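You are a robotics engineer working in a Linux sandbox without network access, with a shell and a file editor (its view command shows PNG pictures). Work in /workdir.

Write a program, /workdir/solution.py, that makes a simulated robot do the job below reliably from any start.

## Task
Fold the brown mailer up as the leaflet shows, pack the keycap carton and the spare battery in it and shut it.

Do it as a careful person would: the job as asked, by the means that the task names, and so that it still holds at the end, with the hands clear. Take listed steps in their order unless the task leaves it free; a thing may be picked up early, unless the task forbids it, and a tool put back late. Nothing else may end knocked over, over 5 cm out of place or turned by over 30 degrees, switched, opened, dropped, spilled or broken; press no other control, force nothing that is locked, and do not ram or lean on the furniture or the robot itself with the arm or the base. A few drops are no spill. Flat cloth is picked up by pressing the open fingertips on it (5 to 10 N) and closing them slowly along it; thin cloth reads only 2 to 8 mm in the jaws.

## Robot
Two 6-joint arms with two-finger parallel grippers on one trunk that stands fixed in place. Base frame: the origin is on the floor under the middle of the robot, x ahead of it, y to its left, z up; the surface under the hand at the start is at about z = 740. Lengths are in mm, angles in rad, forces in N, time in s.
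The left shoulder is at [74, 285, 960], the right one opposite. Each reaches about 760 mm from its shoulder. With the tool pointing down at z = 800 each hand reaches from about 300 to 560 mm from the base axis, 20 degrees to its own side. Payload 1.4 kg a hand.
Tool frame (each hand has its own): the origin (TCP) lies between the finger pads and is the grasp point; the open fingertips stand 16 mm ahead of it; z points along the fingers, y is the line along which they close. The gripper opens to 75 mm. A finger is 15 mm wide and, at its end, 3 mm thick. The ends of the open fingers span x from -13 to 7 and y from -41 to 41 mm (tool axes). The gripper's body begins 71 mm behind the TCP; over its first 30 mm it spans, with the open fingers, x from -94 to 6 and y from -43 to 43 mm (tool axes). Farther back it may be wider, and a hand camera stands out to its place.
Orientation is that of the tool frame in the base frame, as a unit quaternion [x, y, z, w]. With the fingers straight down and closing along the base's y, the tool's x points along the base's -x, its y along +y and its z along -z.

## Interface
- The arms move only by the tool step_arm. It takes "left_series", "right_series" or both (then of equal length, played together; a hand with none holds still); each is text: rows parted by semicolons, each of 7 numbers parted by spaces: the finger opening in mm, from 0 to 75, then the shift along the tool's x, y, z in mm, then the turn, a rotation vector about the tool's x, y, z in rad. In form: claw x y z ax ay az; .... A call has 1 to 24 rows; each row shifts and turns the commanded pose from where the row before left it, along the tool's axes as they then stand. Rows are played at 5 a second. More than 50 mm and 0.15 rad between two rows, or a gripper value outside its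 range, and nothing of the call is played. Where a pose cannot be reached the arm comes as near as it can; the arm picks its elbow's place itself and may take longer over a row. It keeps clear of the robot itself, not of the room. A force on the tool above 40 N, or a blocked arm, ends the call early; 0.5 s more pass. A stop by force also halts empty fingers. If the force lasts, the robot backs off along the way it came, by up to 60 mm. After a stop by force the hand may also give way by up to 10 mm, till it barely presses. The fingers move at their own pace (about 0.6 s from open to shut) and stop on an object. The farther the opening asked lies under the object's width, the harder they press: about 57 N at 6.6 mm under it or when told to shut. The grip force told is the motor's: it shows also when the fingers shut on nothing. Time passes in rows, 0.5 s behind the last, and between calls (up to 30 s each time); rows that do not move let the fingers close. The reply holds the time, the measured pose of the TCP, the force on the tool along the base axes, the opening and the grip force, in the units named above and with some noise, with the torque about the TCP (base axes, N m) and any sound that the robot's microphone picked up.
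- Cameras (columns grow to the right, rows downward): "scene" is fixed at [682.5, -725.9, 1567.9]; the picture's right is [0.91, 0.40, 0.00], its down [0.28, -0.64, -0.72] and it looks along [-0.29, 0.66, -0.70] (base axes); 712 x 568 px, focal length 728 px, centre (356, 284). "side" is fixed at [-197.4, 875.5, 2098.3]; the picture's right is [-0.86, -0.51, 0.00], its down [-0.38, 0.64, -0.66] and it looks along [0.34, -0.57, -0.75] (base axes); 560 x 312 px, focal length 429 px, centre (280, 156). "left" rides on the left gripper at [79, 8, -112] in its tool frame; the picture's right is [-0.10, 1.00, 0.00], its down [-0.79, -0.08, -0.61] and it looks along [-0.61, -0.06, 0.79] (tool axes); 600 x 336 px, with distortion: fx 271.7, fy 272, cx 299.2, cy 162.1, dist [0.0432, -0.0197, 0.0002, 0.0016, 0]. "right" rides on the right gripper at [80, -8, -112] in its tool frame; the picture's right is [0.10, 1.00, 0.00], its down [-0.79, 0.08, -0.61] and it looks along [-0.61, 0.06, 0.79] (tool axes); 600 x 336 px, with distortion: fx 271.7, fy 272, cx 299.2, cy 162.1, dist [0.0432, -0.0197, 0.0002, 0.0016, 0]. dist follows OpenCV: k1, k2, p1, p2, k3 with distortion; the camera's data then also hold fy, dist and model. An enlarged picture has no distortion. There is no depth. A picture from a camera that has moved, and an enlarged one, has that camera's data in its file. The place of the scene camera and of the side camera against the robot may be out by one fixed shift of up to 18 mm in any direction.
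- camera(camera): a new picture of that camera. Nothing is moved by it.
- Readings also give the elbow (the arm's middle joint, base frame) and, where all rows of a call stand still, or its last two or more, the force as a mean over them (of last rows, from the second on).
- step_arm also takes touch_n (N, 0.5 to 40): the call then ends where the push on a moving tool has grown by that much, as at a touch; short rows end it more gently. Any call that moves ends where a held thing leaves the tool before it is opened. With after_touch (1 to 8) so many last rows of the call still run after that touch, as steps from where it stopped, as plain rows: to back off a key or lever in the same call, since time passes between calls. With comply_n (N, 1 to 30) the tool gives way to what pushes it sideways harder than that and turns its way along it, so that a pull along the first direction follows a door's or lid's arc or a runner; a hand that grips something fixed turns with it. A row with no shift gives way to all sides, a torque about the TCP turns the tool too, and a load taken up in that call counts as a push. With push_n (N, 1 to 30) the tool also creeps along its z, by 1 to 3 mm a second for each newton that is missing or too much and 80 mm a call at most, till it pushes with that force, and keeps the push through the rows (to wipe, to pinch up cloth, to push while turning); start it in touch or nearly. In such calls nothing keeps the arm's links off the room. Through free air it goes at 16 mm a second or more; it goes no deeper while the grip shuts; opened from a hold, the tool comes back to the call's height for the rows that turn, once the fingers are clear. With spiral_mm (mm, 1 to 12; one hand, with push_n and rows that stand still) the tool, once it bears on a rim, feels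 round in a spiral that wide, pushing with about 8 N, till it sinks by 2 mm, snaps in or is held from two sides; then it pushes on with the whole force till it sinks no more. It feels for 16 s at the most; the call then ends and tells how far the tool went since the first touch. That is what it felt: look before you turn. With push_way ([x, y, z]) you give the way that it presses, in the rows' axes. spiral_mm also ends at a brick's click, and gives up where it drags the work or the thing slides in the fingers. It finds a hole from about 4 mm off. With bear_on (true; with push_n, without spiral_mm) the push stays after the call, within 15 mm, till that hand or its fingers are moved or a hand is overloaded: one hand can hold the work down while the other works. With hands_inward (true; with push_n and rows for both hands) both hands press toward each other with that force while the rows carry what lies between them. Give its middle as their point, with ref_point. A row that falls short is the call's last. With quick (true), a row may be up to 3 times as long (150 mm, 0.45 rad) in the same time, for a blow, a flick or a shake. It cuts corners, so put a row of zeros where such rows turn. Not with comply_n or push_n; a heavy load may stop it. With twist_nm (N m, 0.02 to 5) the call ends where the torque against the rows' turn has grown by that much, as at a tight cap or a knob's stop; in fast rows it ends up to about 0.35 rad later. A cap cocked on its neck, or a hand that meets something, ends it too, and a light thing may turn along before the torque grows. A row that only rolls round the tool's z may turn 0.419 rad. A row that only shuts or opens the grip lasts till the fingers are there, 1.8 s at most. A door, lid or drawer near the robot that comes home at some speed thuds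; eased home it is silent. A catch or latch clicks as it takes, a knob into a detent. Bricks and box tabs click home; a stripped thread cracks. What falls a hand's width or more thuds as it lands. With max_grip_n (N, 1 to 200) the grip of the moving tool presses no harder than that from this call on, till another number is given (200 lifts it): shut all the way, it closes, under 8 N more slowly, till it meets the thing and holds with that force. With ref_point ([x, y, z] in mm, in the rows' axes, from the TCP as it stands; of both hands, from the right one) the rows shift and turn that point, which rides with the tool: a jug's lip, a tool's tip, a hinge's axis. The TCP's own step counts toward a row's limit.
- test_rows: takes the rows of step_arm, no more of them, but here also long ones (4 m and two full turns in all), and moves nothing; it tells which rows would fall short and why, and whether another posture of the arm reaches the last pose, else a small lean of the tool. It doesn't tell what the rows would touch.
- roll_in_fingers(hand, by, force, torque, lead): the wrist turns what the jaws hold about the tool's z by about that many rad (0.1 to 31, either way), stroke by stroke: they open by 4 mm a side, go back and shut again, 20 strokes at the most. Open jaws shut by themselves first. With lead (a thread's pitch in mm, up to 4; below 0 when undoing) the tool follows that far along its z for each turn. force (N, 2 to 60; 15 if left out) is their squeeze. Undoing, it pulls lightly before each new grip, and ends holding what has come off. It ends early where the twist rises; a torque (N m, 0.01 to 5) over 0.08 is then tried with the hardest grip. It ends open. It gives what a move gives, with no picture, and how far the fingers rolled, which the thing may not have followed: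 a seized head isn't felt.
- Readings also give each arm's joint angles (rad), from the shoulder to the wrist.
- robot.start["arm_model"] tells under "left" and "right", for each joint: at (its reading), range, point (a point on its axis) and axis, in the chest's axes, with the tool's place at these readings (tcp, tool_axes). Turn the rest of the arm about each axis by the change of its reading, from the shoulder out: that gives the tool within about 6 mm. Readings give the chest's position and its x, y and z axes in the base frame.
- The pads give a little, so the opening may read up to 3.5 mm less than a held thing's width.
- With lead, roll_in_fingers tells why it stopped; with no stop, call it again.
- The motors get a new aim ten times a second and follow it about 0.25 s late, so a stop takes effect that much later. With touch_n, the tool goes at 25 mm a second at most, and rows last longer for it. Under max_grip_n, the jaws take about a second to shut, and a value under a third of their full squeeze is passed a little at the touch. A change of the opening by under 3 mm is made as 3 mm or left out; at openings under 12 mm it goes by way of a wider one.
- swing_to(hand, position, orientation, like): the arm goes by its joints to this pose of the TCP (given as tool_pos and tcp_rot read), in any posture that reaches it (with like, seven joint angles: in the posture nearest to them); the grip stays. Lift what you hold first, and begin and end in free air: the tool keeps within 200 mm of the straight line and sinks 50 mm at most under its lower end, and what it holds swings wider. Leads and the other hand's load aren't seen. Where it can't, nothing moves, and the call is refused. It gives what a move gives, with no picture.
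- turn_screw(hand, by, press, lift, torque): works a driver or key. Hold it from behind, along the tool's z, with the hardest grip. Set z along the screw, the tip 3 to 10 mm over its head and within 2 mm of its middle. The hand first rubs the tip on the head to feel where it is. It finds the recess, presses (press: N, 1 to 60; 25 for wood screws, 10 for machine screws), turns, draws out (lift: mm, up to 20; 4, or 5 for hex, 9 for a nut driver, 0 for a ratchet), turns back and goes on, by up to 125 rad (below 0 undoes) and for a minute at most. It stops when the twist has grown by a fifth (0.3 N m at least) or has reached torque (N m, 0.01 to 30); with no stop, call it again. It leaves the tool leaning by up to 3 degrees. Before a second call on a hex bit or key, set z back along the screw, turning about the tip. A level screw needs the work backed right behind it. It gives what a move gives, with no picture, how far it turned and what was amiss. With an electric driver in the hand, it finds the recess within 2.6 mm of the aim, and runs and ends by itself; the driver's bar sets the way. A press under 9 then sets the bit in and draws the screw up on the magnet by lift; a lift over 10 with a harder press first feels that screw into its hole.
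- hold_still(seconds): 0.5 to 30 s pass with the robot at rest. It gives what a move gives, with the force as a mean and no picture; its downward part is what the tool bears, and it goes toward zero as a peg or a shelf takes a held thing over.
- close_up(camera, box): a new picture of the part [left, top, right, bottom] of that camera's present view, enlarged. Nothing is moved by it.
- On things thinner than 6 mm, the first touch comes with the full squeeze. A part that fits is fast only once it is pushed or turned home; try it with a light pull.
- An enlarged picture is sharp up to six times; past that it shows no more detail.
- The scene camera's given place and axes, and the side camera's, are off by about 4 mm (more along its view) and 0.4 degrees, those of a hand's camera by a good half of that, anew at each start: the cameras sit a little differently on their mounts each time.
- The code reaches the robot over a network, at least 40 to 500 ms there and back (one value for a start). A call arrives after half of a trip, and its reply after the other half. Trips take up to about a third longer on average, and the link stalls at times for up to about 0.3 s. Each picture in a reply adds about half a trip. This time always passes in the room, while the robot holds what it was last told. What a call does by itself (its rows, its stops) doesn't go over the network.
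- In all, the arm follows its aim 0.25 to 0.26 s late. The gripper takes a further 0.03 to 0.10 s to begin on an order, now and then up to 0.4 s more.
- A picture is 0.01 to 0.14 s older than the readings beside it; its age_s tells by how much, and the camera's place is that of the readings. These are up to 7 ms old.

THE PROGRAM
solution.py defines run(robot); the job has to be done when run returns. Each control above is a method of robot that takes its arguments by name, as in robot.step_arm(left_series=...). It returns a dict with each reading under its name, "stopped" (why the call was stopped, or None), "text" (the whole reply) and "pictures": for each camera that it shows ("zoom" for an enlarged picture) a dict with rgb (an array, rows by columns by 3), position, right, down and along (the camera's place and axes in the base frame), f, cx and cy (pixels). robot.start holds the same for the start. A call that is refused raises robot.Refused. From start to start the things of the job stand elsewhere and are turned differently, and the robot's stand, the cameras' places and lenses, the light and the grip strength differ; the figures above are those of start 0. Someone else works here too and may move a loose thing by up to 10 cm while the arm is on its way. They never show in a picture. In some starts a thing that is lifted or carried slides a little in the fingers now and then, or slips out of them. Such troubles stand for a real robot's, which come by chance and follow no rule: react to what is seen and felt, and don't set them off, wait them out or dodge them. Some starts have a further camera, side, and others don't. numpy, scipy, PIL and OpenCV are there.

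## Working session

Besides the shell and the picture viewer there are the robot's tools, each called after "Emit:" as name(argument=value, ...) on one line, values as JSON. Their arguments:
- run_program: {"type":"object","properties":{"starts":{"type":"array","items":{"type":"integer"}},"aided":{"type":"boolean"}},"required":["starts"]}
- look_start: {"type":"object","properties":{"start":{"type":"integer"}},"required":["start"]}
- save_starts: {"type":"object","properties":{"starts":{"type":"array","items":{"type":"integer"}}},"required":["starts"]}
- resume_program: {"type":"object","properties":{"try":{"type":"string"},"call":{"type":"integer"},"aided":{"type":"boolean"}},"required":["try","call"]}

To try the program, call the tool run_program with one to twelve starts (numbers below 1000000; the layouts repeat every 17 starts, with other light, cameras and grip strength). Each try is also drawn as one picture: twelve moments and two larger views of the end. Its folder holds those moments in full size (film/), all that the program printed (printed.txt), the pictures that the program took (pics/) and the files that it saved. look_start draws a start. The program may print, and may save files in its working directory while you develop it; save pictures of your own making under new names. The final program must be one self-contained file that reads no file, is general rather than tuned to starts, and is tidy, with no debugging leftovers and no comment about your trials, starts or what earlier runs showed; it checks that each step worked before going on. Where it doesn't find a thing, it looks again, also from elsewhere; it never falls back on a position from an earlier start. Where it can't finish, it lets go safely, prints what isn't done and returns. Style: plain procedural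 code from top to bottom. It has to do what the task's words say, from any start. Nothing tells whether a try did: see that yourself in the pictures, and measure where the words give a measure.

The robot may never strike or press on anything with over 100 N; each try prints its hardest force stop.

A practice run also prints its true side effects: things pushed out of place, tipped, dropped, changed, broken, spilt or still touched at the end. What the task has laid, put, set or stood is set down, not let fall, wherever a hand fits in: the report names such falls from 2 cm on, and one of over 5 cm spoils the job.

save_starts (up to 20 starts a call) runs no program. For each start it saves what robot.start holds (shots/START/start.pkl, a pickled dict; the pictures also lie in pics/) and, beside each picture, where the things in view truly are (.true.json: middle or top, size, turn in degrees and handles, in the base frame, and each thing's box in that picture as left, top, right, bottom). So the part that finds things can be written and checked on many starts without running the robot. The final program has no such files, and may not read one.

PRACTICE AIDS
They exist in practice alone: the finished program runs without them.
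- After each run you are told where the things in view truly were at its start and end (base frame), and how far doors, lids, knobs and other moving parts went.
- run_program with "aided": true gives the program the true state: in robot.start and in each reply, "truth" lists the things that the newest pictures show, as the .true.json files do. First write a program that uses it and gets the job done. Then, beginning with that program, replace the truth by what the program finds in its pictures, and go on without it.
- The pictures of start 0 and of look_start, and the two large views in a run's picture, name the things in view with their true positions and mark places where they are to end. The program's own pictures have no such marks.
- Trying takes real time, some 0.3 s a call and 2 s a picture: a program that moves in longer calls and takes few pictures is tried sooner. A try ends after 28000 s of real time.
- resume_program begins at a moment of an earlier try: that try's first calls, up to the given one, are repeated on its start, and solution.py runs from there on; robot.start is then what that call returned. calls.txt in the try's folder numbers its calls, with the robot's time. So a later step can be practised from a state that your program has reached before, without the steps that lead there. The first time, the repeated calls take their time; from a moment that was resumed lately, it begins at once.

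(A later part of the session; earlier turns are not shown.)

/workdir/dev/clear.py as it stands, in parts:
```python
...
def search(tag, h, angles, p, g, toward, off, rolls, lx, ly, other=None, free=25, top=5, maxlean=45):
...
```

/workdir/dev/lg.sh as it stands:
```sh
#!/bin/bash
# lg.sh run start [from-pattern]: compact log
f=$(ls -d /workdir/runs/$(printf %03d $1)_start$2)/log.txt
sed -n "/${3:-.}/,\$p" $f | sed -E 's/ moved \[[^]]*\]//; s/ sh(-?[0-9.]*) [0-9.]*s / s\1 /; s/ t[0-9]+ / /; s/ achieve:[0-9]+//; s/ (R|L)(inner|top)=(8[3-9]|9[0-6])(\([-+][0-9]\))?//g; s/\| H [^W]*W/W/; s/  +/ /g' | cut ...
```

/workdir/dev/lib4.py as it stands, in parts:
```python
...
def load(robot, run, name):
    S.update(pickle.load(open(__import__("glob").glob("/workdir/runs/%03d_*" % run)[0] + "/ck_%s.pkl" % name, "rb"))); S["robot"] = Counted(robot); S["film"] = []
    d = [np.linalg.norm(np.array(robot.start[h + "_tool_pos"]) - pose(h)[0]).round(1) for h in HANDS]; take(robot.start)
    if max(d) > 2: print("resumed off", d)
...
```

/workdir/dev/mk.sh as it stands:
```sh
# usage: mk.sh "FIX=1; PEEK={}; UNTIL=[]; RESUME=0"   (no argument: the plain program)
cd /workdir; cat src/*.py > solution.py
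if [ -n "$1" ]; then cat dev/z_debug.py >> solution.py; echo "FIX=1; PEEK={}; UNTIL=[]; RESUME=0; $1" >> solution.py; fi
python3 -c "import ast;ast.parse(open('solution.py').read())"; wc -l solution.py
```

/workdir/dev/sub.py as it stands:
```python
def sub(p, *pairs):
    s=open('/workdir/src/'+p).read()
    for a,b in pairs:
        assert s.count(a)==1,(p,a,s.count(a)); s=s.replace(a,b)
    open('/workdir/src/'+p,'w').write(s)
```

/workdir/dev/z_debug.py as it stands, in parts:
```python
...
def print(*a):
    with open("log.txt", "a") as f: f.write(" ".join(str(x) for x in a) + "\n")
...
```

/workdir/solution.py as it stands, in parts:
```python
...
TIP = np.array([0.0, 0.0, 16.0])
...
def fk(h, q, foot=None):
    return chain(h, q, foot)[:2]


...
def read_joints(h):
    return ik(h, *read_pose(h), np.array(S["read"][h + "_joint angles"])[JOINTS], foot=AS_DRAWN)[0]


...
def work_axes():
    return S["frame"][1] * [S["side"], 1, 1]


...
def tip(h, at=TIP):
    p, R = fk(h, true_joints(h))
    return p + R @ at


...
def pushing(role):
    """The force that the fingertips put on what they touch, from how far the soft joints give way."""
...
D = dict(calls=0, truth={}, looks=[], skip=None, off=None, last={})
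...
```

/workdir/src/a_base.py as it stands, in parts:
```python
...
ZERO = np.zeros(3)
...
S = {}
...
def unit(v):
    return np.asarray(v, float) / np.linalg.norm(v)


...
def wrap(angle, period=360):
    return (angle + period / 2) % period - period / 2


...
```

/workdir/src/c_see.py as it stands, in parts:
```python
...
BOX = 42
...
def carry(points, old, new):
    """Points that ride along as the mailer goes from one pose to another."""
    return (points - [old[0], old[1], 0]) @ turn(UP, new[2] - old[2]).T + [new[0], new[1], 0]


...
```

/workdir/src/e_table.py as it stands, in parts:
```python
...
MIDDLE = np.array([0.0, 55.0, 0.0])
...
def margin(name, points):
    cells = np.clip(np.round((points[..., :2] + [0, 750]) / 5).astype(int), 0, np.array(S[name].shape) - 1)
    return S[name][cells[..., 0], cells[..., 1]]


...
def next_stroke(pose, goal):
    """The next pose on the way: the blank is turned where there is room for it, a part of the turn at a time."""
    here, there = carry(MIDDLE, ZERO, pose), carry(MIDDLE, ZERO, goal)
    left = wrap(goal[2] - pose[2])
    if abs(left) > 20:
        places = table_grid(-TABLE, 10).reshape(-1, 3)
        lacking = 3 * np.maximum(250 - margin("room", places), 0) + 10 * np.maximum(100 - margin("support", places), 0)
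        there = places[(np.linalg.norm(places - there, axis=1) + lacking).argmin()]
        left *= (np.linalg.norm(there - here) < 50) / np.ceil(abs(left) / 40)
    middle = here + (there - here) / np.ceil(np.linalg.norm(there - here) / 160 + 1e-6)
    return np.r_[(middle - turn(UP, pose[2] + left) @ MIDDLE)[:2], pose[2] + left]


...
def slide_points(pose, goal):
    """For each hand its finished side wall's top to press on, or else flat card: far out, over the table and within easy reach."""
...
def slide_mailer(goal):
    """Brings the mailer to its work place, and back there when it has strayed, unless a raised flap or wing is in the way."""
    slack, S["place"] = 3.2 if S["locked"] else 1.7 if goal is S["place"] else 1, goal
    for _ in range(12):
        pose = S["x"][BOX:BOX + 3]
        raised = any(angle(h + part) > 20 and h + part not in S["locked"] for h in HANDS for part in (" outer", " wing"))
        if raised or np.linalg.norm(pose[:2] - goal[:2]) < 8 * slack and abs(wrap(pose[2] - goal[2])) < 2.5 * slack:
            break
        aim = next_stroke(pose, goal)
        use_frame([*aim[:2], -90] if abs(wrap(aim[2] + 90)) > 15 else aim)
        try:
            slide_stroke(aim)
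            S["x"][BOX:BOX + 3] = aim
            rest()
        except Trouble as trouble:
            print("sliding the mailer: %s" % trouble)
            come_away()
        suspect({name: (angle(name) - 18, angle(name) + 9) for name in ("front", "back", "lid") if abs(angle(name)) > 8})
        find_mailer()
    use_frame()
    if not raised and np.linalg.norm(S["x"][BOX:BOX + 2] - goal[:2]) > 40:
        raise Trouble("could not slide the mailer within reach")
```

View /workdir/pics/v.png

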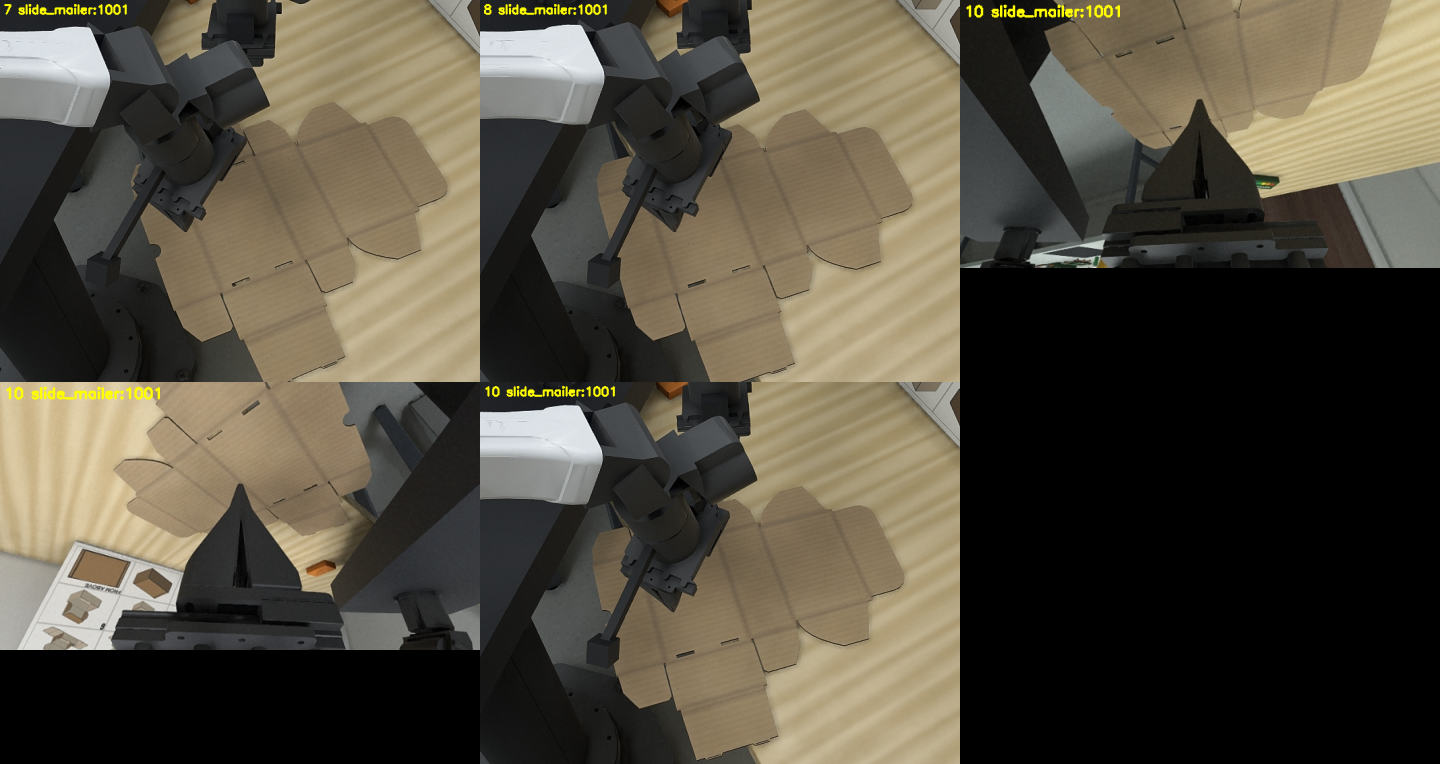

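```bash
cd /workdir; python3 - <<'E'
exec(open('dev/sub.py').read())
sub('e_table.py',('10 * np.maximum(100 - margin("support", places), 0)','10 * np.maximum(150 - margin("support", places), 0)'),
('''    if not raised and np.linalg.norm(S["x"][BOX:BOX + 2] - goal[:2]) > 40:''','''    if not raised and np.linalg.norm(wrap(S["x"][BOX:BOX + 3] - goal, np.array([2000, 2000, 360])) * [1, 1, 2]) > 45:'''))
E
cat > dev/t27.py <<'E'
import pickle, sys, glob, re
exec("".join(open(f).read() for f in sorted(glob.glob('/workdir/src/*.py'))))
np.set_printoptions(precision=0, suppress=True, linewidth=200)
rows=[]
for d in sorted(glob.glob('/workdir/runs/09[04]_*')):
    if d.endswith('27'): continue
    L=open(d+'/log.txt').read().split('\n'); i=[k for k,l in enumerate(L) if l.startswith('== slide_mailer  17')][0]
    key, st, _ = pickle.load(open(d+'/ck_%s.pkl'%re.search(r'#(\d+)',L[i])[1], 'rb')); S.update(st); pose=S["x"][BOX:BOX+3].copy(); stop=''
    print(d[-11:], "support %.0f"%margin("support", carry(MIDDLE, ZERO, S["places"][0])), end='; ')
    for l in L[i+1:]:
        if l.startswith('=='): break
        if l.startswith('sliding'): stop=re.search(r'row (\d+) \((\w+)',l)
        m=re.search(r'box \[([^]]*)\]',l)
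        if m:
            aim=next_stroke(pose,S["places"][0]); P=slide_points(pose,aim); n=int(np.linalg.norm((aim - pose) * [1, 1, 3]) / 12) + 4
            ds={h:(carry(p,ZERO,aim)-carry(p,ZERO,pose))[:2] for h,p in P.items()}; mx=max(map(np.linalg.norm,ds.values()))
            for h,p in P.items():
                a=carry(p,ZERO,pose)[:2]; sg=np.array([1,1 if h=='right' else -1]); out=unit(a-S["arm"][h]["points"][0,:2])
                rows.append((bool(stop and stop[2]==h), d[-11:], h[0], a*sg, ds[h]*sg, round(6+7*np.linalg.norm(ds[h])/mx), 'r %.0f radial %.0f'%(np.linalg.norm(a-S["arm"][h]["points"][0,:2]), out@ds[h]), stop and stop[2]==h and stop[1]+'/%d'%(n+4)))
            pose=np.array(m[1].split(),float); stop=''
print()
for r in rows:
    if r[0]: print(*r[1:])
print('no stop, press>=12:'); print(' | '.join('%s %s'%(r[4],r[6]) for r in rows if not r[0] and r[5]>=12 and np.linalg.norm(r[4])>60))
E
python3 dev/t27.py
```

```text
090_start18 support 200; 090_start20 support 201; 090_start21 support 152; 090_start22 support 148; 090_start23 support 150; 090_start25 support 150; 090_start30 support 148; 090_start31 support 195; 090_start33 support 240; 094_start19 support 165; 094_start20 support 201; 094_start22 support 148; 094_start23 support 150; 094_start24 support 143; 094_start26 support 151; 094_start28 support 230; 094_start29 support 95; 094_start32 support 211; 
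090_start18 l [ 403. -136.] [-78.  -1.] 13 r 380 radial -71 12/12
090_start18 l [ 367. -138.] [-42.   1.] 13 r 347 radial -36 10/10
090_start22 l [ 432. -151.] [-100.   10.] 13 r 401 radial -89 10/16
090_start22 l [ 387. -151.] [-62.  14.] 13 r 359 radial -51 11/11
090_start23 l [ 455. -122.] [-130.  -15.] 13 r 433 radial -124 12/16
090_start23 l [ 404. -132.] [-79.  -5.] 13 r 383 radial -73 12/13
090_start25 l [ 418. -189.] [-93.  52.] 13 r 375 radial -74 8/15
090_start25 l [ 410. -186.] [-85.  49.] 13 r 368 radial -65 8/14
090_start30 r [ 474. -258.] [-133.    2.] 13 r 416 radial -133 10/15
090_start30 r [ 452. -257.] [-107.    0.] 13 r 395 radial -106 8/14
090_start30 r [ 446. -258.] [-95.   1.] 13 r 388 radial -94 9/13
090_start31 r [ 475. -259.] [-95. -14.] 13 r 417 radial -96 14/14
090_start31 r [ 471. -262.] [-106.   -9.] 13 r 413 radial -106 11/14
090_start31 r [ 470. -252.] [-152.    2.] 13 r 413 radial -151 14/18
090_start33 r [ 439. -249.] [-126.   -0.] 13 r 382 radial -125 14/16
094_start19 l [ 377. -144.] [-52.   7.] 13 r 354 radial -44 8/10
094_start22 l [ 431. -149.] [-99.   8.] 13 r 401 radial -89 13/16
094_start24 r [ 475. -242.] [-85. -46.] 13 r 419 radial -90 10/14
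094_start24 r [ 458. -257.] [-79. -35.] 13 r 401 radial -82 3/13
094_start24 r [ 437. -268.] [-138.    1.] 13 r 378 radial -138 17/16
094_start26 r [ 407. -248.] [-104.    1.] 13 r 351 radial -102 12/14
094_start29 r [ 455. -252.] [-62.   1.] 9 r 398 radial -61 8/16
094_start29 r [ 454. -252.] [-51.   0.] 9 r 397 radial -51 8/15
094_start29 r [ 447. -252.] [-39.   0.] 8 r 390 radial -38 14/14
no stop, press>=12:
[ -44. -148.] r 469 radial -150 | [-44. 148.] r 427 radial -81 | [-96.  -4.] r 410 radial -85 | [83. 16.] r 294 radial 84 | [-117.    5.] r 409 radial -107 | [ 91. -51.] r 237 radial 49 | [-105.   -4.] r 406 radial -98 | [ -38. -106.] r 423 radial -108 | [-38. 106.] r 384 radial -57 | [-102.    1.] r 420 radial -89 | [97. -6.] r 275 radial 91 | [-124.   13.] r 425 radial -106 | [-63.  19.] r 359 radial -50 | [ 73. -33.] r 231 radial 58 | [-71.  64.] r 436 radial -50 | [-71. -64.] r 413 radial -88 | [-72.  11.] r 401 radial -59 | [87.  1.] r 315 radial 84 | [-88.  14.] r 388 radial -76 | [ 98. -47.] r 224 radial 66 | [-91.  36.] r 379 radial -63 | [115. -11.] r 282 radial 105 | [145.   0.] r 272 radial 143 | [99. -0.] r 309 radial 97 | [-85.  10.] r 419 radial -73 | [88. -9.] r 309 radial 82 | [-81.  13.] r 382 radial -70 | [-74.  43.] r 360 radial -55 | [-79.   2.] r 372 radial -79 | [ 67. -19.] r 314 radial 43 | [-88.   1.] r 379 radial -87 | [-101.   -9.] r 402 radial -101 | [65. -3.] r 312 radial 52 | [-130.   23.] r 426 radial -104 | [-99.  20.] r 404 radial -81 | [-91.  12.] r 383 radial -80 | [ 78. -38.] r 227 radial 57 | [ -38. -106.] r 423 radial -108 | [-38. 106.] r 384 radial -57 | [-101.    1.] r 420 radial -88 | [98.  0.] r 287 radial 93 | [-119.    8.] r 410 radial -108 | [ 89. -54.] r 241 radial 45 | [-66.   4.] r 367 radial -58 | [-94.  36.] r 382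 radial -66 | [112. -11.] r 285 radial 103 | [144.   0.] r 273 radial 142 | [100.   1.] r 308 radial 99 | [-84.  11.] r 416 radial -71 | [87. -7.] r 311 radial 81 | [-64.  17.] r 360 radial -52 | [-130.  -14.] r 433 radial -124 | [-83.  -3.] r 386 radial -76 | [-50.  80.] r 447 radial -39 | [-50. -80.] r 440 radial -87 | [-49.  98.] r 412 radial -18 | [-49. -98.] r 409 radial -79 | [-71.   1.] r 311 radial -70 | [61.  7.] r 232 radial 62 | [-47. -80.] r 443 radial -84 | [-47.  80.] r 372 radial -47 | [129. -32.] r 351 radial 73 | [ 79. -73.] r 420 radial -7 | [-97.  25.] r 425 radial -93 | [122. -24.] r 332 radial 80 | [123. -23.] r 319 radial 87 | [116. -18.] r 322 radial 86 | [ 49. -39.] r 380 radial 15 | [49. 39.] r 283 radial 49 | [-125.    2.] r 367 radial -123
```

```bash
cd /workdir; W=150 dev/lg.sh 94 29 "slide_mailer" | head -14 | cut -c1-110; bash dev/mk.sh 'FIX=0; RESUME=94; UNTIL=["front wall"]'; cat >> solution.py <<'E'
_ss = slide_stroke; _pl = play
def slow_play(tracks, **o):
    n = max(map(len, tracks.values()))
    if n < 8 or not any(np.linalg.norm(t[-1][3]) > 5 for t in tracks.values()): return _pl(tracks, **o)
    for k in range(0, n, 2):
        try: _pl({h: t[k:k + 2] for h, t in tracks.items()}, **o)
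        finally: print("row", k + 2, *["%s F %s T %s est %s plan %s lag %s q %s" % (h[0], np.round(S["read"][h + "_contact_force"]), S["read"][h + "_wrist_torque"], (work_axes() @ pushing(h)).round(), S["push"][h].round(), (tip(h) - (lambda p, R: p + R @ TIP)(*fk(h, S["q"][h]))).round(), np.degrees(S["sent"][h] - read_joints(h)).round(1)) for h in ("right",)])
def slide_stroke(goal):
    global play
    D["n"] = D.get("n", 0) + 1
    if D["n"] > 2: raise Exception("enough")
    play = slow_play
    try: _ss(goal)
    finally: play = _pl
E
```

```text
== slide_mailer 17 #30 t44
 look1 #39 slide_mailer:1001 s0.71 box [ 412 -119 6] err [-0.3 0. -0.2] 
 lag [ 5. 0. -1.] [ 1. -0. -2.]
 look2 #50 slide_mailer:1001 s0.73 box [ 415 -133 -16] err [ 0.2 -0.7 -0.2] 
 look3 #58 slide_mailer:1001 s0.71 box [354 -92 -53] err [ 0.3 0.4 -0.3] 
 look4 #68 slide_mailer:1001 s0.70 box [362 -80 -66] err [ 0.9 0.6 -0.5] 
 #71 stopped in row 8 (right hand): the force on the tool passed its limit at 40 N (the readings are from afte
sliding the mailer: stopped in row 8 (right hand): the force on the tool passed its limit at 40 N (the reading
 anchored [-4. 0. -3.] [-5. -1. -1.] -> [-0. -3. -0.] [ 3. 2. -0.]
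 look5 #81 slide_mailer:1001 s0.72 box [361 -79 -69] err [ 1. -0.6 -0. ] 
 #84 stopped in row 8 (right hand): the force on the tool passed its limit at 40 N (the readings are from afte
sliding the mailer: stopped in row 8 (right hand): the force on the tool passed its limit at 40 N (the reading
 anchored [-2. 1. -2.] [-3. -1. -1.] -> [ 2. -3. -0.] [ 1. 1. -1.]
 look6 #94 slide_mailer:1001 s0.74 box [358 -76 -72] err [ 1. 1.1 -0.8] 
1916 solution.py
```

Emit:
resume_program(try="094_start29", call=30, aided=true)

```text
start 29: the program ran to its end; ended at 89 s after 36 calls; force stops 0; side effects: none; picture: runs/095_start29/film.png
truly, at the start (base frame, mm): brown mailer middle [503.0, -194.0, 741.0], turned 7.0 degrees; keycap carton middle [546.0, -409.0, 748.0], turned -132.0 degrees; brown mailer inside top [503.0, -190.0, 743.0], turned 7.0 degrees; spare battery middle [499.0, 344.0, 749.0], turned 18.0 degrees; test card middle [130.0, 590.0, 850.0], turned 3.0 degrees; brown mailer left front ear middle [406.0, -290.0, 741.0], turned to -0.0 degrees (shut 90.0, open 0.0); pass stamp middle [0.0, 690.0, 889.0], turned 0.0 degrees; brown mailer left inner wall middle [319.0, -217.0, 741.0], turned to -0.0 degrees (shut 90.0, open 0.0); brown mailer left wall top middle [352.0, -213.0, 741.0], turned to -0.0 degrees (shut 90.0, open 0.0); brown mailer left outer wall middle [385.0, -209.0, 741.0], turned to -0.0 degrees (shut 90.0, open 0.0); brown mailer front wall middle [514.0, -277.0, 741.0], turned to 0.0 degrees (shut 90.0, open 0.0)
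truly, at the end (base frame, mm): brown mailer middle [433.0, -112.0, 742.0], turned -23.0 degrees; keycap carton middle [546.0, -409.0, 748.0], turned -132.0 degrees; brown mailer inside top [434.0, -109.0, 743.0], turned -23.0 degrees; spare battery middle [499.0, 344.0, 749.0], turned 18.0 degrees; brown mailer front wall middle [401.0, -190.0, 742.0], turned to 0.0 degrees (shut 90.0, open 0.0); brown mailer left back ear middle [364.0, 6.0, 742.0], turned to 0.2 degrees (shut 90.0, open 0.0); brown mailer left lid wing middle [405.0, 81.0, 742.0], turned to 0.4 degrees (shut 90.0, open 0.0); brown mailer back wall middle [465.0, -34.0, 742.0], turned to -0.0 degrees (shut 90.0, open 0.0); brown mailer right front ear middle [501.0, -231.0, 742.0], turned to 0.2 degrees (shut 90.0, open 0.0); brown mailer lid middle [497.0, 42.0, 741.0], turned to 0.0 degrees (shut 90.0, open 0.0); brown mailer left outer wall middle [323.0, -67.0, 742.0], turned to 0.1 degrees (shut 90.0, open 0.0); brown mailer left front ear middle [301.0, -147.0, 742.0], turned to 0.3 degrees (shut 90.0, open 0.0); brown mailer left wall top middle [292.0, -54.0, 742.0], turned to -0.0 degrees (shut 90.0, open 0.0); brown mailer right outer wall middle [543.0, -158.0, 742.0], turned to 0.0 degrees (shut 90.0, open 0.0); brown mailer left inner wall middle [261.0, -41.0, 742.0], turned to -0.0 degrees (shut 90.0, open 0.0); brown mailer tuck flap middle [527.0, 115.0, 742.0], turned to 0.4 degrees (shut 90.0, open 0.0)
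truly, parts that move: brown mailer left front ear turns from 90 (shut) to 0 (open) degrees: -0 at the start, -0 to 0.3 on the way, 0.3 at the end; brown mailer left inner wall turns from 90 (shut) to 0 (open) degrees: -0 at the start, -0 to -0 on the way, -0 at the end; brown mailer left wall top turns from 90 (shut) to 0 (open) degrees: -0 at the start, -0 to -0 on the way, -0 at the end; brown mailer left outer wall turns from 90 (shut) to 0 (open) degrees: -0 at the start, -0 to 0.2 on the way, 0.1 at the end; brown mailer front wall turns from 90 (shut) to 0 (open) degrees: 0 at the start, 0 to 0 on the way, 0 at the end; brown mailer left back ear turns from 90 (shut) to 0 (open) degrees: 0 at the start, 0 to 0.3 on the way, 0.2 at the end; brown mailer back wall turns from 90 (shut) to 0 (open) degrees: -0 at the start, -0.2 to -0 on the way, -0 at the end; brown mailer left lid wing turns from 90 (shut) to 0 (open) degrees: 0 at the start, 0 to 0.4 on the way, 0.4 at the end
```

```bash
cd /workdir; grep -v "^  File\|^    \|Traceback" runs/095_start29/log.txt | sed 's/\. / /g; s/  */ /g' | cut -c1-170
```

```text
resumed slide_mailer 17 30 miss 3.9
== slide_mailer 17 #30 t48
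row 2 r F [ 2 1 15.] T [0.0, 0.01, -0.02] est [ 0 -0 -12.] plan [ 0 0 -10.] lag [-0 0 2.] q [ 0.1 3.2 2.3 -0.6 2.6 -0.7]
row 4 r F [ 5 -5 13.] T [0.01, -0.05, 0.04] est [ -1 2 -14.] plan [ -1 2 -13.] lag [ 5 -3 1.] q [ 1.3 2.9 3.2 2.1 -0.1 0.1]
row 6 r F [ 5 -6 13.] T [-0.15, -0.11, 0.06] est [ -3 5 -13.] plan [ -3 5 -13.] lag [1 0 1.] q [ 1.5 3.1 3.4 4.8 -3.6 0.6]
row 8 r F [ 5 -6 13.] T [-0.1, -0.09, 0.03] est [ -3 5 -14.] plan [ -3 5 -13.] lag [2 0 1.] q [ 1.6 2.9 3.5 3.7 -3.6 0.9]
row 10 r F [ 5 -4 13.] T [-0.13, -0.12, 0.02] est [ -3 5 -14.] plan [ -3 5 -13.] lag [ 3 -0 1.] q [ 1.7 2.8 3.4 3.6 -3.7 0.9]
row 12 r F [ 4 -6 14.] T [-0.13, -0.14, 0.03] est [ -3 5 -15.] plan [ -3 5 -13.] lag [ 4 -1 2.] q [ 1.9 2.7 3.4 3.4 -3.7 1 ]
row 14 r F [ 5 -7 13.] T [-0.01, -0.09, 0.05] est [ -3 5 -14.] plan [ -3 5 -13.] lag [3 0 2.] q [ 1.8 2.7 3.1 3.4 -4 0.6]
row 16 r F [ 5 -5 12.] T [-0.12, -0.07, 0.02] est [ -3 4 -14.] plan [ -3 5 -13.] lag [2 0 2.] q [ 1.8 2.7 3 3.2 -3.9 0.8]
 lag [4 1 2.] [ 1 -2 -1.]
 look0 #45 t66 slide_mailer:1001 sh0.68 0.6s box [ 457 -118 7] moved [ 0 -3 0] err [ 0.6 -0.4 -0.1] 
row 2 r F [ 1 -0 14.] T [0.04, -0.01, 0.04] est [ 0 -0 -11.] plan [ 0 0 -9.] lag [1 1 2.] q [ 0.3 3.3 2.7 0.4 2 -0.3]
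row 4 r F [ 3 -0 11.] T [0.03, -0.03, 0.02] est [ -2 -1 -13.] plan [ -2 0 -12.] lag [6 2 2.] q [0.6 3.1 3.5 4.3 1.2 0.6]
row 6 r F [ 8 -0 12.] T [-0.01, -0.15, 0.03] est [ -5 -0 -13.] plan [ -5 0 -12.] lag [3 2 2.] q [0.9 3.8 4 8.8 0.6 1.4]
row 8 r F [ 8 -0 12.] T [0.0, -0.09, 0.03] est [ -6 -0 -13.] plan [ -5 0 -12.] lag [5 2 2.] q [1 3.6 4 8.4 0.3 1.3]
row 10 r F [ 7 -2 12.] T [-0.01, -0.17, 0.01] est [ -5 0 -13.] plan [ -5 1 -12.] lag [6 3 2.] q [ 1 3.1 4.5 7.8 -0.2 1.2]
row 12 r F [ 7 -1 12.] T [-0.02, -0.14, 0.05] est [ -5 0 -13.] plan [ -5 1 -12.] lag [6 3 2.] q [ 1.1 2.9 4.5 7.5 -0.5 1.3]
row 14 r F [ 8 -2 11.] T [-0.02, -0.13, -0.02] est [ -5 1 -13.] plan [ -5 1 -12.] lag [5 3 2.] q [ 1.2 2.9 4.1 7.5 -0.8 1.4]
row 16 r F [ 8 -3 11.] T [-0.02, -0.09, 0.05] est [ -5 1 -13.] plan [ -5 2 -12.] lag [4 4 2.] q [ 1.3 2.9 3.9 7.3 -1.1 1.5]
 look1 #63 t88 slide_mailer:1001 sh0.69 0.6s box [ 434 -113 -23] moved [ 9 -4 4] err [-0.2 -0.5 0.1] 
Exception: enough

 peek2 #66 end box [24 31] +67 | H -95 5 147 (0 0 -1) W 136 3 143 (0.4 0.2 0.5) g0 lag 0 1 -2
done t88 calls 66 real 50
```

```bash
cd /workdir && ls && wc -l src/*.py && cat dev/mk.sh && cat dev/z_debug.py && cat src/i_run.py
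```

```text
dev
pics
runs
shots
solution.py
src
start0
tools
  379 src/a_base.py
   72 src/b_model.py
  247 src/c_see.py
  193 src/d_look.py
  115 src/e_table.py
  291 src/f_fold.py
  221 src/g_pack.py
  152 src/h_shut.py
  123 src/i_run.py
 1793 total
# usage: mk.sh "FIX=1; PEEK={}; UNTIL=[]; RESUME=0"   (no argument: the plain program)
cd /workdir; cat src/*.py > solution.py
if [ -n "$1" ]; then cat dev/z_debug.py >> solution.py; echo "FIX=1; PEEK={}; UNTIL=[]; RESUME=0; $1" >> solution.py; fi
python3 -c "import ast;ast.parse(open('solution.py').read())"; wc -l solution.py


# ================================================================ practice only
import pickle, time, glob, sys, traceback
np.set_printoptions(precision=1, suppress=True, linewidth=220)
D = dict(calls=0, truth={}, looks=[], skip=None, off=None, last={})
TN = {"front wall": "front", "back wall": "back", "lid": "lid", "tuck flap": "tuck"}
for _w in ("left ", "right "): TN.update({_w + a: _w + b for a, b in (("front ear", "front ear"), ("back ear", "back ear"), ("lid wing", "wing"), ("outer wall", "outer"), ("wall top", "top"), ("inner wall", "inner"))})
SH = lambda n: n.replace("left ", "L").replace("right ", "R").replace("front ear", "fe").replace("back ear", "be")
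def print(*a):
    with open("log.txt", "a") as f: f.write(" ".join(str(x) for x in a) + "\n")
_call = call
def call(control, **k):
    r = _call(control, **k); D["calls"] += 1
    if control in ("step_arm", "hold_still", "swing_to"):
        for l in r.get("text", "").split("\n"):
            if not l.startswith(("played all", "t:", "left_", "right_", "chest", "left joints", "right joints", "truth", "taken", "stops so far")): print("   #%d" % D["calls"], l[:200])
    if r.get("pictures"):
        for t in r.get("truth", []): D["truth"][t["name"]] = dict(t, n=D["calls"])
        D["pic"] = next(iter(r["pictures"].values()))
    return r
def true_state(since):
    T = {n: t for n, t in D["truth"].items() if t["n"] > since}; b = T.get("brown mailer")
    return None if not b else np.array([*b["centre"][:2], b["yaw"]]), {TN[n[13:]]: t["now"] for n, t in T.items() if "now" in t}, b["tilt"] if b else 0
_photograph = photograph
def photograph(camera):
    v = _photograph(camera); D["shot"].append({k: v[k] for k in ("camera", "rgb", "f", "centre", "lens", "p", "R", "doubt", "q") if k in v}); return v
D["shot"] = []
def where_from(): return "%s:%d" % (sys._getframe(2).f_code.co_name, sys._getframe(2).f_lineno)
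def keep(rec):
    D["looks"].append(1); rec.update(shots=D["shot"], t=S["read"]["t"], call=D["calls"], side=S["side"], truth={n: t for n, t in D["truth"].items()}, off=D["off"])
    with open("looks.pkl", "ab") as f: pickle.dump(rec, f)
_look, _glance, _measure = look, glance, measure
def measure(views, ranges): D["views"] = views; _measure(views, ranges)
def look(): return logged_look(None)
def glance(ranges, camera="work"): logged_look(ranges, camera)
def where_from(n=2): return "%s:%d" % (sys._getframe(n).f_code.co_name, sys._getframe(n).f_lineno)
def logged_look(given, camera=None):
    if D["skip"]: return
    tag = where_from(4) if sys._getframe(2).f_code.co_name == "find_mailer" else where_from(3)
    n0, x0, t0 = D["calls"], S["x"].copy(), time.process_time(); D["shot"] = []; ranges = given or dict(S["ranges"])
    _glance(given, camera) if given else _look(); views = D["views"]; pose, A, tl = true_state(n0); x = S["x"]; s = ""
    keep(dict(kind="look", locked=set(S["locked"]), tag=tag, x0=x0, x=x.copy(), doubt=S["doubt"], ranges={named(n): r for n, r in ranges.items()}, pose=pose, angles=A))
    if pose is not None:
        e = x[BOX:BOX + 3] - pose - D["off"]; e[2] = wrap(e[2]); s = "box %s moved %s err %s%s" % (x[BOX:BOX + 3].round().astype(int), (x - x0)[BOX:BOX + 3].round().astype(int), e, " TILT %.0f" % tl if tl > .6 else "")
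        if FIX and np.linalg.norm(e * [1, 1, 2]) > 8:
            x[BOX:BOX + 3] -= e; s += " FIXBOX"
            if len(views) > 1: use_frame(x[BOX:BOX + 3])
    sh = share(views)
    for n, a in A.items():
        e = x[CREASE[n]] - a
        if abs(e) > 3 or abs(a - D.setdefault("last", {}).get(n, 0)) > 2 or n in map(named, ranges): s += " %s=%.0f%s" % (SH(n), a, "(%+.0f)" % e if abs(e) > 1.5 else ""); D["last"][n] = a
        if FIX and abs(e) > 8: x[CREASE[n]] = a; s += "!"
    print(" look%d #%d t%.0f %s sh%.2f %.1fs" % (len(D["looks"]) - 1, D["calls"], S["read"]["t"], tag, sh, time.process_time() - t0), s, state_text(D.get("at", TIP)) if given else "")
    return views
def peek(tag, cameras=("work",), at=TIP):
    """a picture and the true state, with no effect on the estimate"""
    n0 = D["calls"]; D["shot"] = []
    for c in cameras: photograph(c)
    pose, A, tl = true_state(n0); keep(dict(kind="peek", tag=tag, x0=S["x"].copy(), x=S["x"].copy(), doubt=S["doubt"], ranges={}, pose=pose, angles=A)); s = ""
    if pose is not None:
        e = pose + D["off"] - np.r_[S["frame"][0][:2], np.degrees(np.arctan2(S["frame"][1][1, 0], S["frame"][1][0, 0]))]; s = "box %s %+.0f%s" % ((work_axes()[:2, :2].T @ e[:2]).round().astype(int), wrap(e[2]), " TILT %.0f" % tl if tl > .6 else "")
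    for n, a in A.items():
        if abs(a - D.setdefault("last", {}).get(n, 0)) > 1.5: s += " %s=%.0f" % (SH(n), a); D["last"][n] = a
    print("  peek%d #%d %s" % (len(D["looks"]) - 1, D["calls"], tag), s, state_text(at))
def state_text(at):
    I = lambda v: " ".join("%.0f" % x for x in v); h = hand("work")
    return "| H %s (%s) W %s (%s) g%.0f lag %s" % (I(where("hold")), I(pushing("hold")), I(where("work", at)), " ".join("%.1f" % x for x in pushing("work")), gap("work"), I(work_axes().T @ (tip(h, at) - (lambda p, R: p + R @ at)(*fk(h, S["q"][h])))))
_move = move
def move(mm=30, options={}, **ways):
    _move(mm, options, **ways); f = sys._getframe(1); D["at"] = ways["work"][-1]["at"] if "work" in ways else D.get("at", TIP)
    while f.f_code.co_name in ("braced",): f = f.f_back
    if f.f_code.co_name in PEEK: peek("%s:%d" % (f.f_code.co_name, f.f_lineno), PEEK[f.f_code.co_name], ways["work"][-1]["at"] if "work" in ways else TIP)
_anchor = anchor
def anchor():
    lag = lambda: " ".join(str((tip(h) - (lambda p, R: p + R @ TIP)(*fk(h, S["q"][h]))).round()) for h in HANDS)
    if S["adrift"]: a = lag(); _anchor(); print("   anchored", a, "->", lag())
    elif max(np.linalg.norm(tip(h) - (lambda p, R: p + R @ TIP)(*fk(h, S["q"][h]))) for h in HANDS) > 4.5: print("   lag", lag())
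_fit_item = fit_item
def fit_item(views, name, place, base=0):
    D["shot"] = D["shot"][-len(views):]
    r = _fit_item(views, name, place, base); t = D["truth"].get({"battery": "spare battery", "carton": "keycap carton"}[name])
    if sys._getframe(1).f_code.co_name != "find_item":
        keep(dict(kind="item", tag=name, x=S["x"].copy(), x0=S["x"].copy(), place=place, base=base, result=r, pose=None, angles={})); D["shot"] = []
        if t: print("  item%d #%d %s" % (len(D["looks"]) - 1, D["calls"], where_from()), name, r[0], "clar %.2f" % r[1], "err", np.r_[r[0][:2] - t["centre"][:2] - D["off"][:2], wrap(r[0][2] - t["yaw"] - D["off"][2], 180)], "z %.0f tilt %.0f" % (t["centre"][2] - TABLE, t.get("tilt", 0)), "stale" if t["n"] < D["calls"] - 2 else "")
    return r
_rest = rest
def rest():
    if not D["skip"]: _rest()
def late():
    for h in HANDS: S["grip"][h] = gap(h); resync(h)
    if globals().get("BLIND"): S["adrift"] = True; come_away(); return find_mailer()
    S["adrift"] = True; n = D["calls"]; [photograph(c) for c in ("left", "right", "scene")]; pose, A, _ = true_state(n); S["x"][BOX:BOX + 3] = pose + D["off"]; expect(A); use_frame(); rest(); look()
def staged(f):
    def g(*a, **k):
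        if f.__name__ == "slide_mailer" and sys._getframe(1).f_code.co_name in ("achieve", "pack"): return f(*a)
        key = (f.__name__ + " " + " ".join(x for x in a[:1] if isinstance(x, str)) + (" %d" % (17 if a[0] is S.get("places", [0])[0] else 6) if f.__name__ == "slide_mailer" else " " + a[1].__name__ if f.__name__ == "handle" else "") + (" " + "LR"[S["side"] > 0] if f.__name__ == "achieve" else "")).strip()
        if D["skip"] and D["skip"] != key: return
        if D["skip"]: D["skip"] = None; S.update({k: v for k, v in D.pop("state").items() if k not in ("places", "place", "first side", "swept")}); S["place"] = None if f.__name__ == "slide_mailer" else S["places"][not any(w in key for w in ("front wall", "back wall"))]; S["read"].update(S["robot"].start); D.pop("late", 0) and late()
        if any(s in key for s in UNTIL): raise Trouble("stopping before " + key)
        print("== %s #%d t%.0f" % (key, D["calls"], S["read"]["t"]))
        pickle.dump((key, {k: v for k, v in S.items() if k != "robot"}, {k: D[k] for k in ("calls", "off", "truth")}), open("ck_%d.pkl" % D["calls"], "wb"))
        r = f(*a, **k)
        if f.__name__ == "survey":
            pose = true_state(-1)[0]; D["off"] = S["x"][BOX:BOX + 3] - pose; D["off"][2] = wrap(D["off"][2]); print(" box", S["x"][BOX:BOX + 3], "off", D["off"], "joints", S["x"][6:12], S["x"][24:30], "items", S["battery"], S["carton"])
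        return r
    return g
survey, handle, slide_mailer, achieve = map(staged, (survey, handle, slide_mailer, achieve))
_begin = begin
def begin(robot):
    if "arm_model" in robot.start and robot.start["t"] < .1: return _begin(robot)
    best = []
    for path in glob.glob(globals().get("CK") or "/workdir/runs/%03d_*/ck_*.pkl" % RESUME):
        key, state, d = pickle.load(open(path, "rb"))
        best.append((abs(state["read"]["t"] - robot.start["t"]) + sum(np.linalg.norm(np.array(robot.start[h + "_tool_pos"]) - state["read"][h + "_tool_pos"]) for h in HANDS), -d["calls"], key, state, d))
    miss, _, key, state, d = min(best, key=lambda b: b[:2]); state.setdefault("locked", set()); state.setdefault("first side", 1); state.setdefault("places", ([338, -60, -95], [378, 0, -90])); state.setdefault("ranges", {}); state.setdefault("adrift", True); state.setdefault("trim", {h: np.zeros(6) for h in HANDS}); S.update(state, robot=robot); D.update(d, skip=key, state=dict(state)); D["late"] = miss > 5; print("resumed", key, d["calls"], "miss %.1f" % miss)
_run = run
def run(robot):
    t0 = time.time()
    try: _run(robot)
    except Exception: print(traceback.format_exc())
    peek("end", ("left", "right", "scene")); print("done t%.0f calls %d real %.0f" % (S["read"]["t"], D["calls"], time.time() - t0))
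# ---------------------------------------------------------------- the job

SURVEY = [([330, -40, 210], (0, 0, 0)), ([300, -70, 200], (-90, 0, 5)), ([130, -80, 200], (-90, 0, 0)), ([150, 0, 170], (0, 10, 0)),
          ([150, 50, 150], (45, 15, 5)), ([170, -10, 110], (0, 35, 0)), ([130, -70, 130], (-45, 20, -20)), ([110, -20, 150], (-150, 25, -5))]


def begin(robot):
    S.update(robot=robot, read=dict(robot.start), arm={h: load_arm(robot.start, h) for h in HANDS}, x=FIRST_GUESS.copy(),
             clicks=0, locked=set(), ranges={}, side=1, trail=[], place=None, carrying=None, adrift=False, q={}, aim={}, sent={}, slide={}, trim={}, push={}, command={})
    S["grip"], S["scene"] = {h: gap(h) for h in HANDS}, make_view(robot.start["pictures"]["scene"], "scene")
    for h in HANDS:
        resync(h)


def survey():
    """Finds the blank, the table and the things, and calibrates the arms and cameras on the blank's outline."""
    for _ in range(3):
        views = []
        use_frame([370, 0, -90])
        for i, (p, lean) in enumerate(SURVEY):
            goals = {}
            for S["side"] in (-1, 1):
                goals[hand("work")] = way(p, ori(*lean), 0)
            swing(**goals)
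            views += [photograph(h) for h in HANDS]
            if i in (0, 3):
                views.append(whole_scene())
        good = views
        for _ in range(2):
            S["x"], S["doubt"] = FIRST_GUESS.copy(), np.diag(FIRST_DOUBT ** 2)
            find_blank([aim_view(view, S["x"]) for view in good][2:7])
            fit_blank(good)
            count, good = len(good), [view for view in good if share([view]) > 0.12 or agreement([view], S["x"])[1].sum() < 30]
            if len(good) == count or len(good) < 14:
                break
        for h in HANDS:
            resync(h)
        if len(good) >= 14:
            break
    else:
        raise Trouble("the flat mailer was not found")
    map_table(views)
    rest()
    for name in ITEMS:
        S[name] = find_item(views, name)
        if S[name] is None:
            S[name] = look_around(name)
            rest()


def achieve(task, step, lacking, tries, tolerance=0):
    """Does a step until the pictures show that nothing is lacking."""
    for attempt in range(tries):
        if lacking() <= 0:
            return
        slide_mailer(S["place"])
        try:
            step(attempt)
            rest()
        except Trouble as trouble:
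            print("%s: %s" % (task, trouble))
            recover()
        find_mailer()
    if lacking() > tolerance:
        raise Trouble("could not " + task)


def make_room():
    """Chooses where the mailer is to be folded, and takes the things out of its way."""
    first = {side: work_place([338, -60 * side, -90 - 5 * side], [(-14 * side, 38), (-8 * side, -16), (0, 0)]) for side in (1, -1)}
    S["first side"] = min(first, key=lambda side: first[side][0] - 10 * side)
    S["places"] = first[S["first side"]][1], work_place([378, 0, -90], [(-85, -25), (85, -25), (-85, 25), (85, 25)])[1]
    beside_wings = carry(np.array([(x, y, 0) for x in (-215, 215) for y in range(20, 161, 20)]), ZERO, S["places"][1])
    S["swept"] = np.vstack([swept_places(S["x"][BOX:BOX + 3], S["places"]), beside_wings])
    for name in ITEMS:
        handle(name, put_aside, out_of_the_way)
    find_mailer()


def fold_front_and_back():
    S["side"] = S["first side"]
    slide_mailer(S["places"][0])
    achieve("fold the front wall", raise_front, lambda: 72 - angle("front"), 4, 10)
    achieve("fold the back wall", raise_back, lambda: 72 - angle("back"), 4, 10)
    slide_mailer(S["places"][1])


def fold_all_ears():
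    for S["side"] in (1, -1):
        achieve("fold the ears", fold_ears, lambda: EAR_FOLDED - min(angle("front ear"), angle("back ear")), 3, 15)


def fold_side_walls():
    for S["side"] in (1, -1):
        S["clicks"] = 0
        achieve("lock the side wall", build_side, lambda: named("inner") not in S["locked"], 4)


def pack_things():
    handle("battery", pack, packed)
    middle, half, _ = in_mailer("battery")
    S["filled to"] = middle[0] + half[0]
    handle("carton", pack, packed)


def close_mailer():
    for S["side"] in (1, -1):
        achieve("fold the lid's wing", fold_wing, lambda: WING_FOLDED - angle("wing"), 4, 4)
    achieve("shut the lid", shut_lid, lambda: max(87 - angle("lid"), 45 - angle("tuck"), 100 * (0.15 - S["match"])), 4, 2)


def run(robot):
    begin(robot)
    steps = [("finding the mailer and the things", survey), ("making room", make_room), ("the front and back walls", fold_front_and_back),
             ("the ears", fold_all_ears), ("the side walls", fold_side_walls), ("packing", pack_things), ("shutting the lid", close_mailer)]
    for done, (_, step) in enumerate(steps):
        try:
            step()
        except Trouble as trouble:
            print("Stopped: %s. Not done: %s." % (trouble, ", ".join(name for name, _ in steps[done:])))
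            lift_off()
            return
    print("The mailer is folded, packed and shut.")
```

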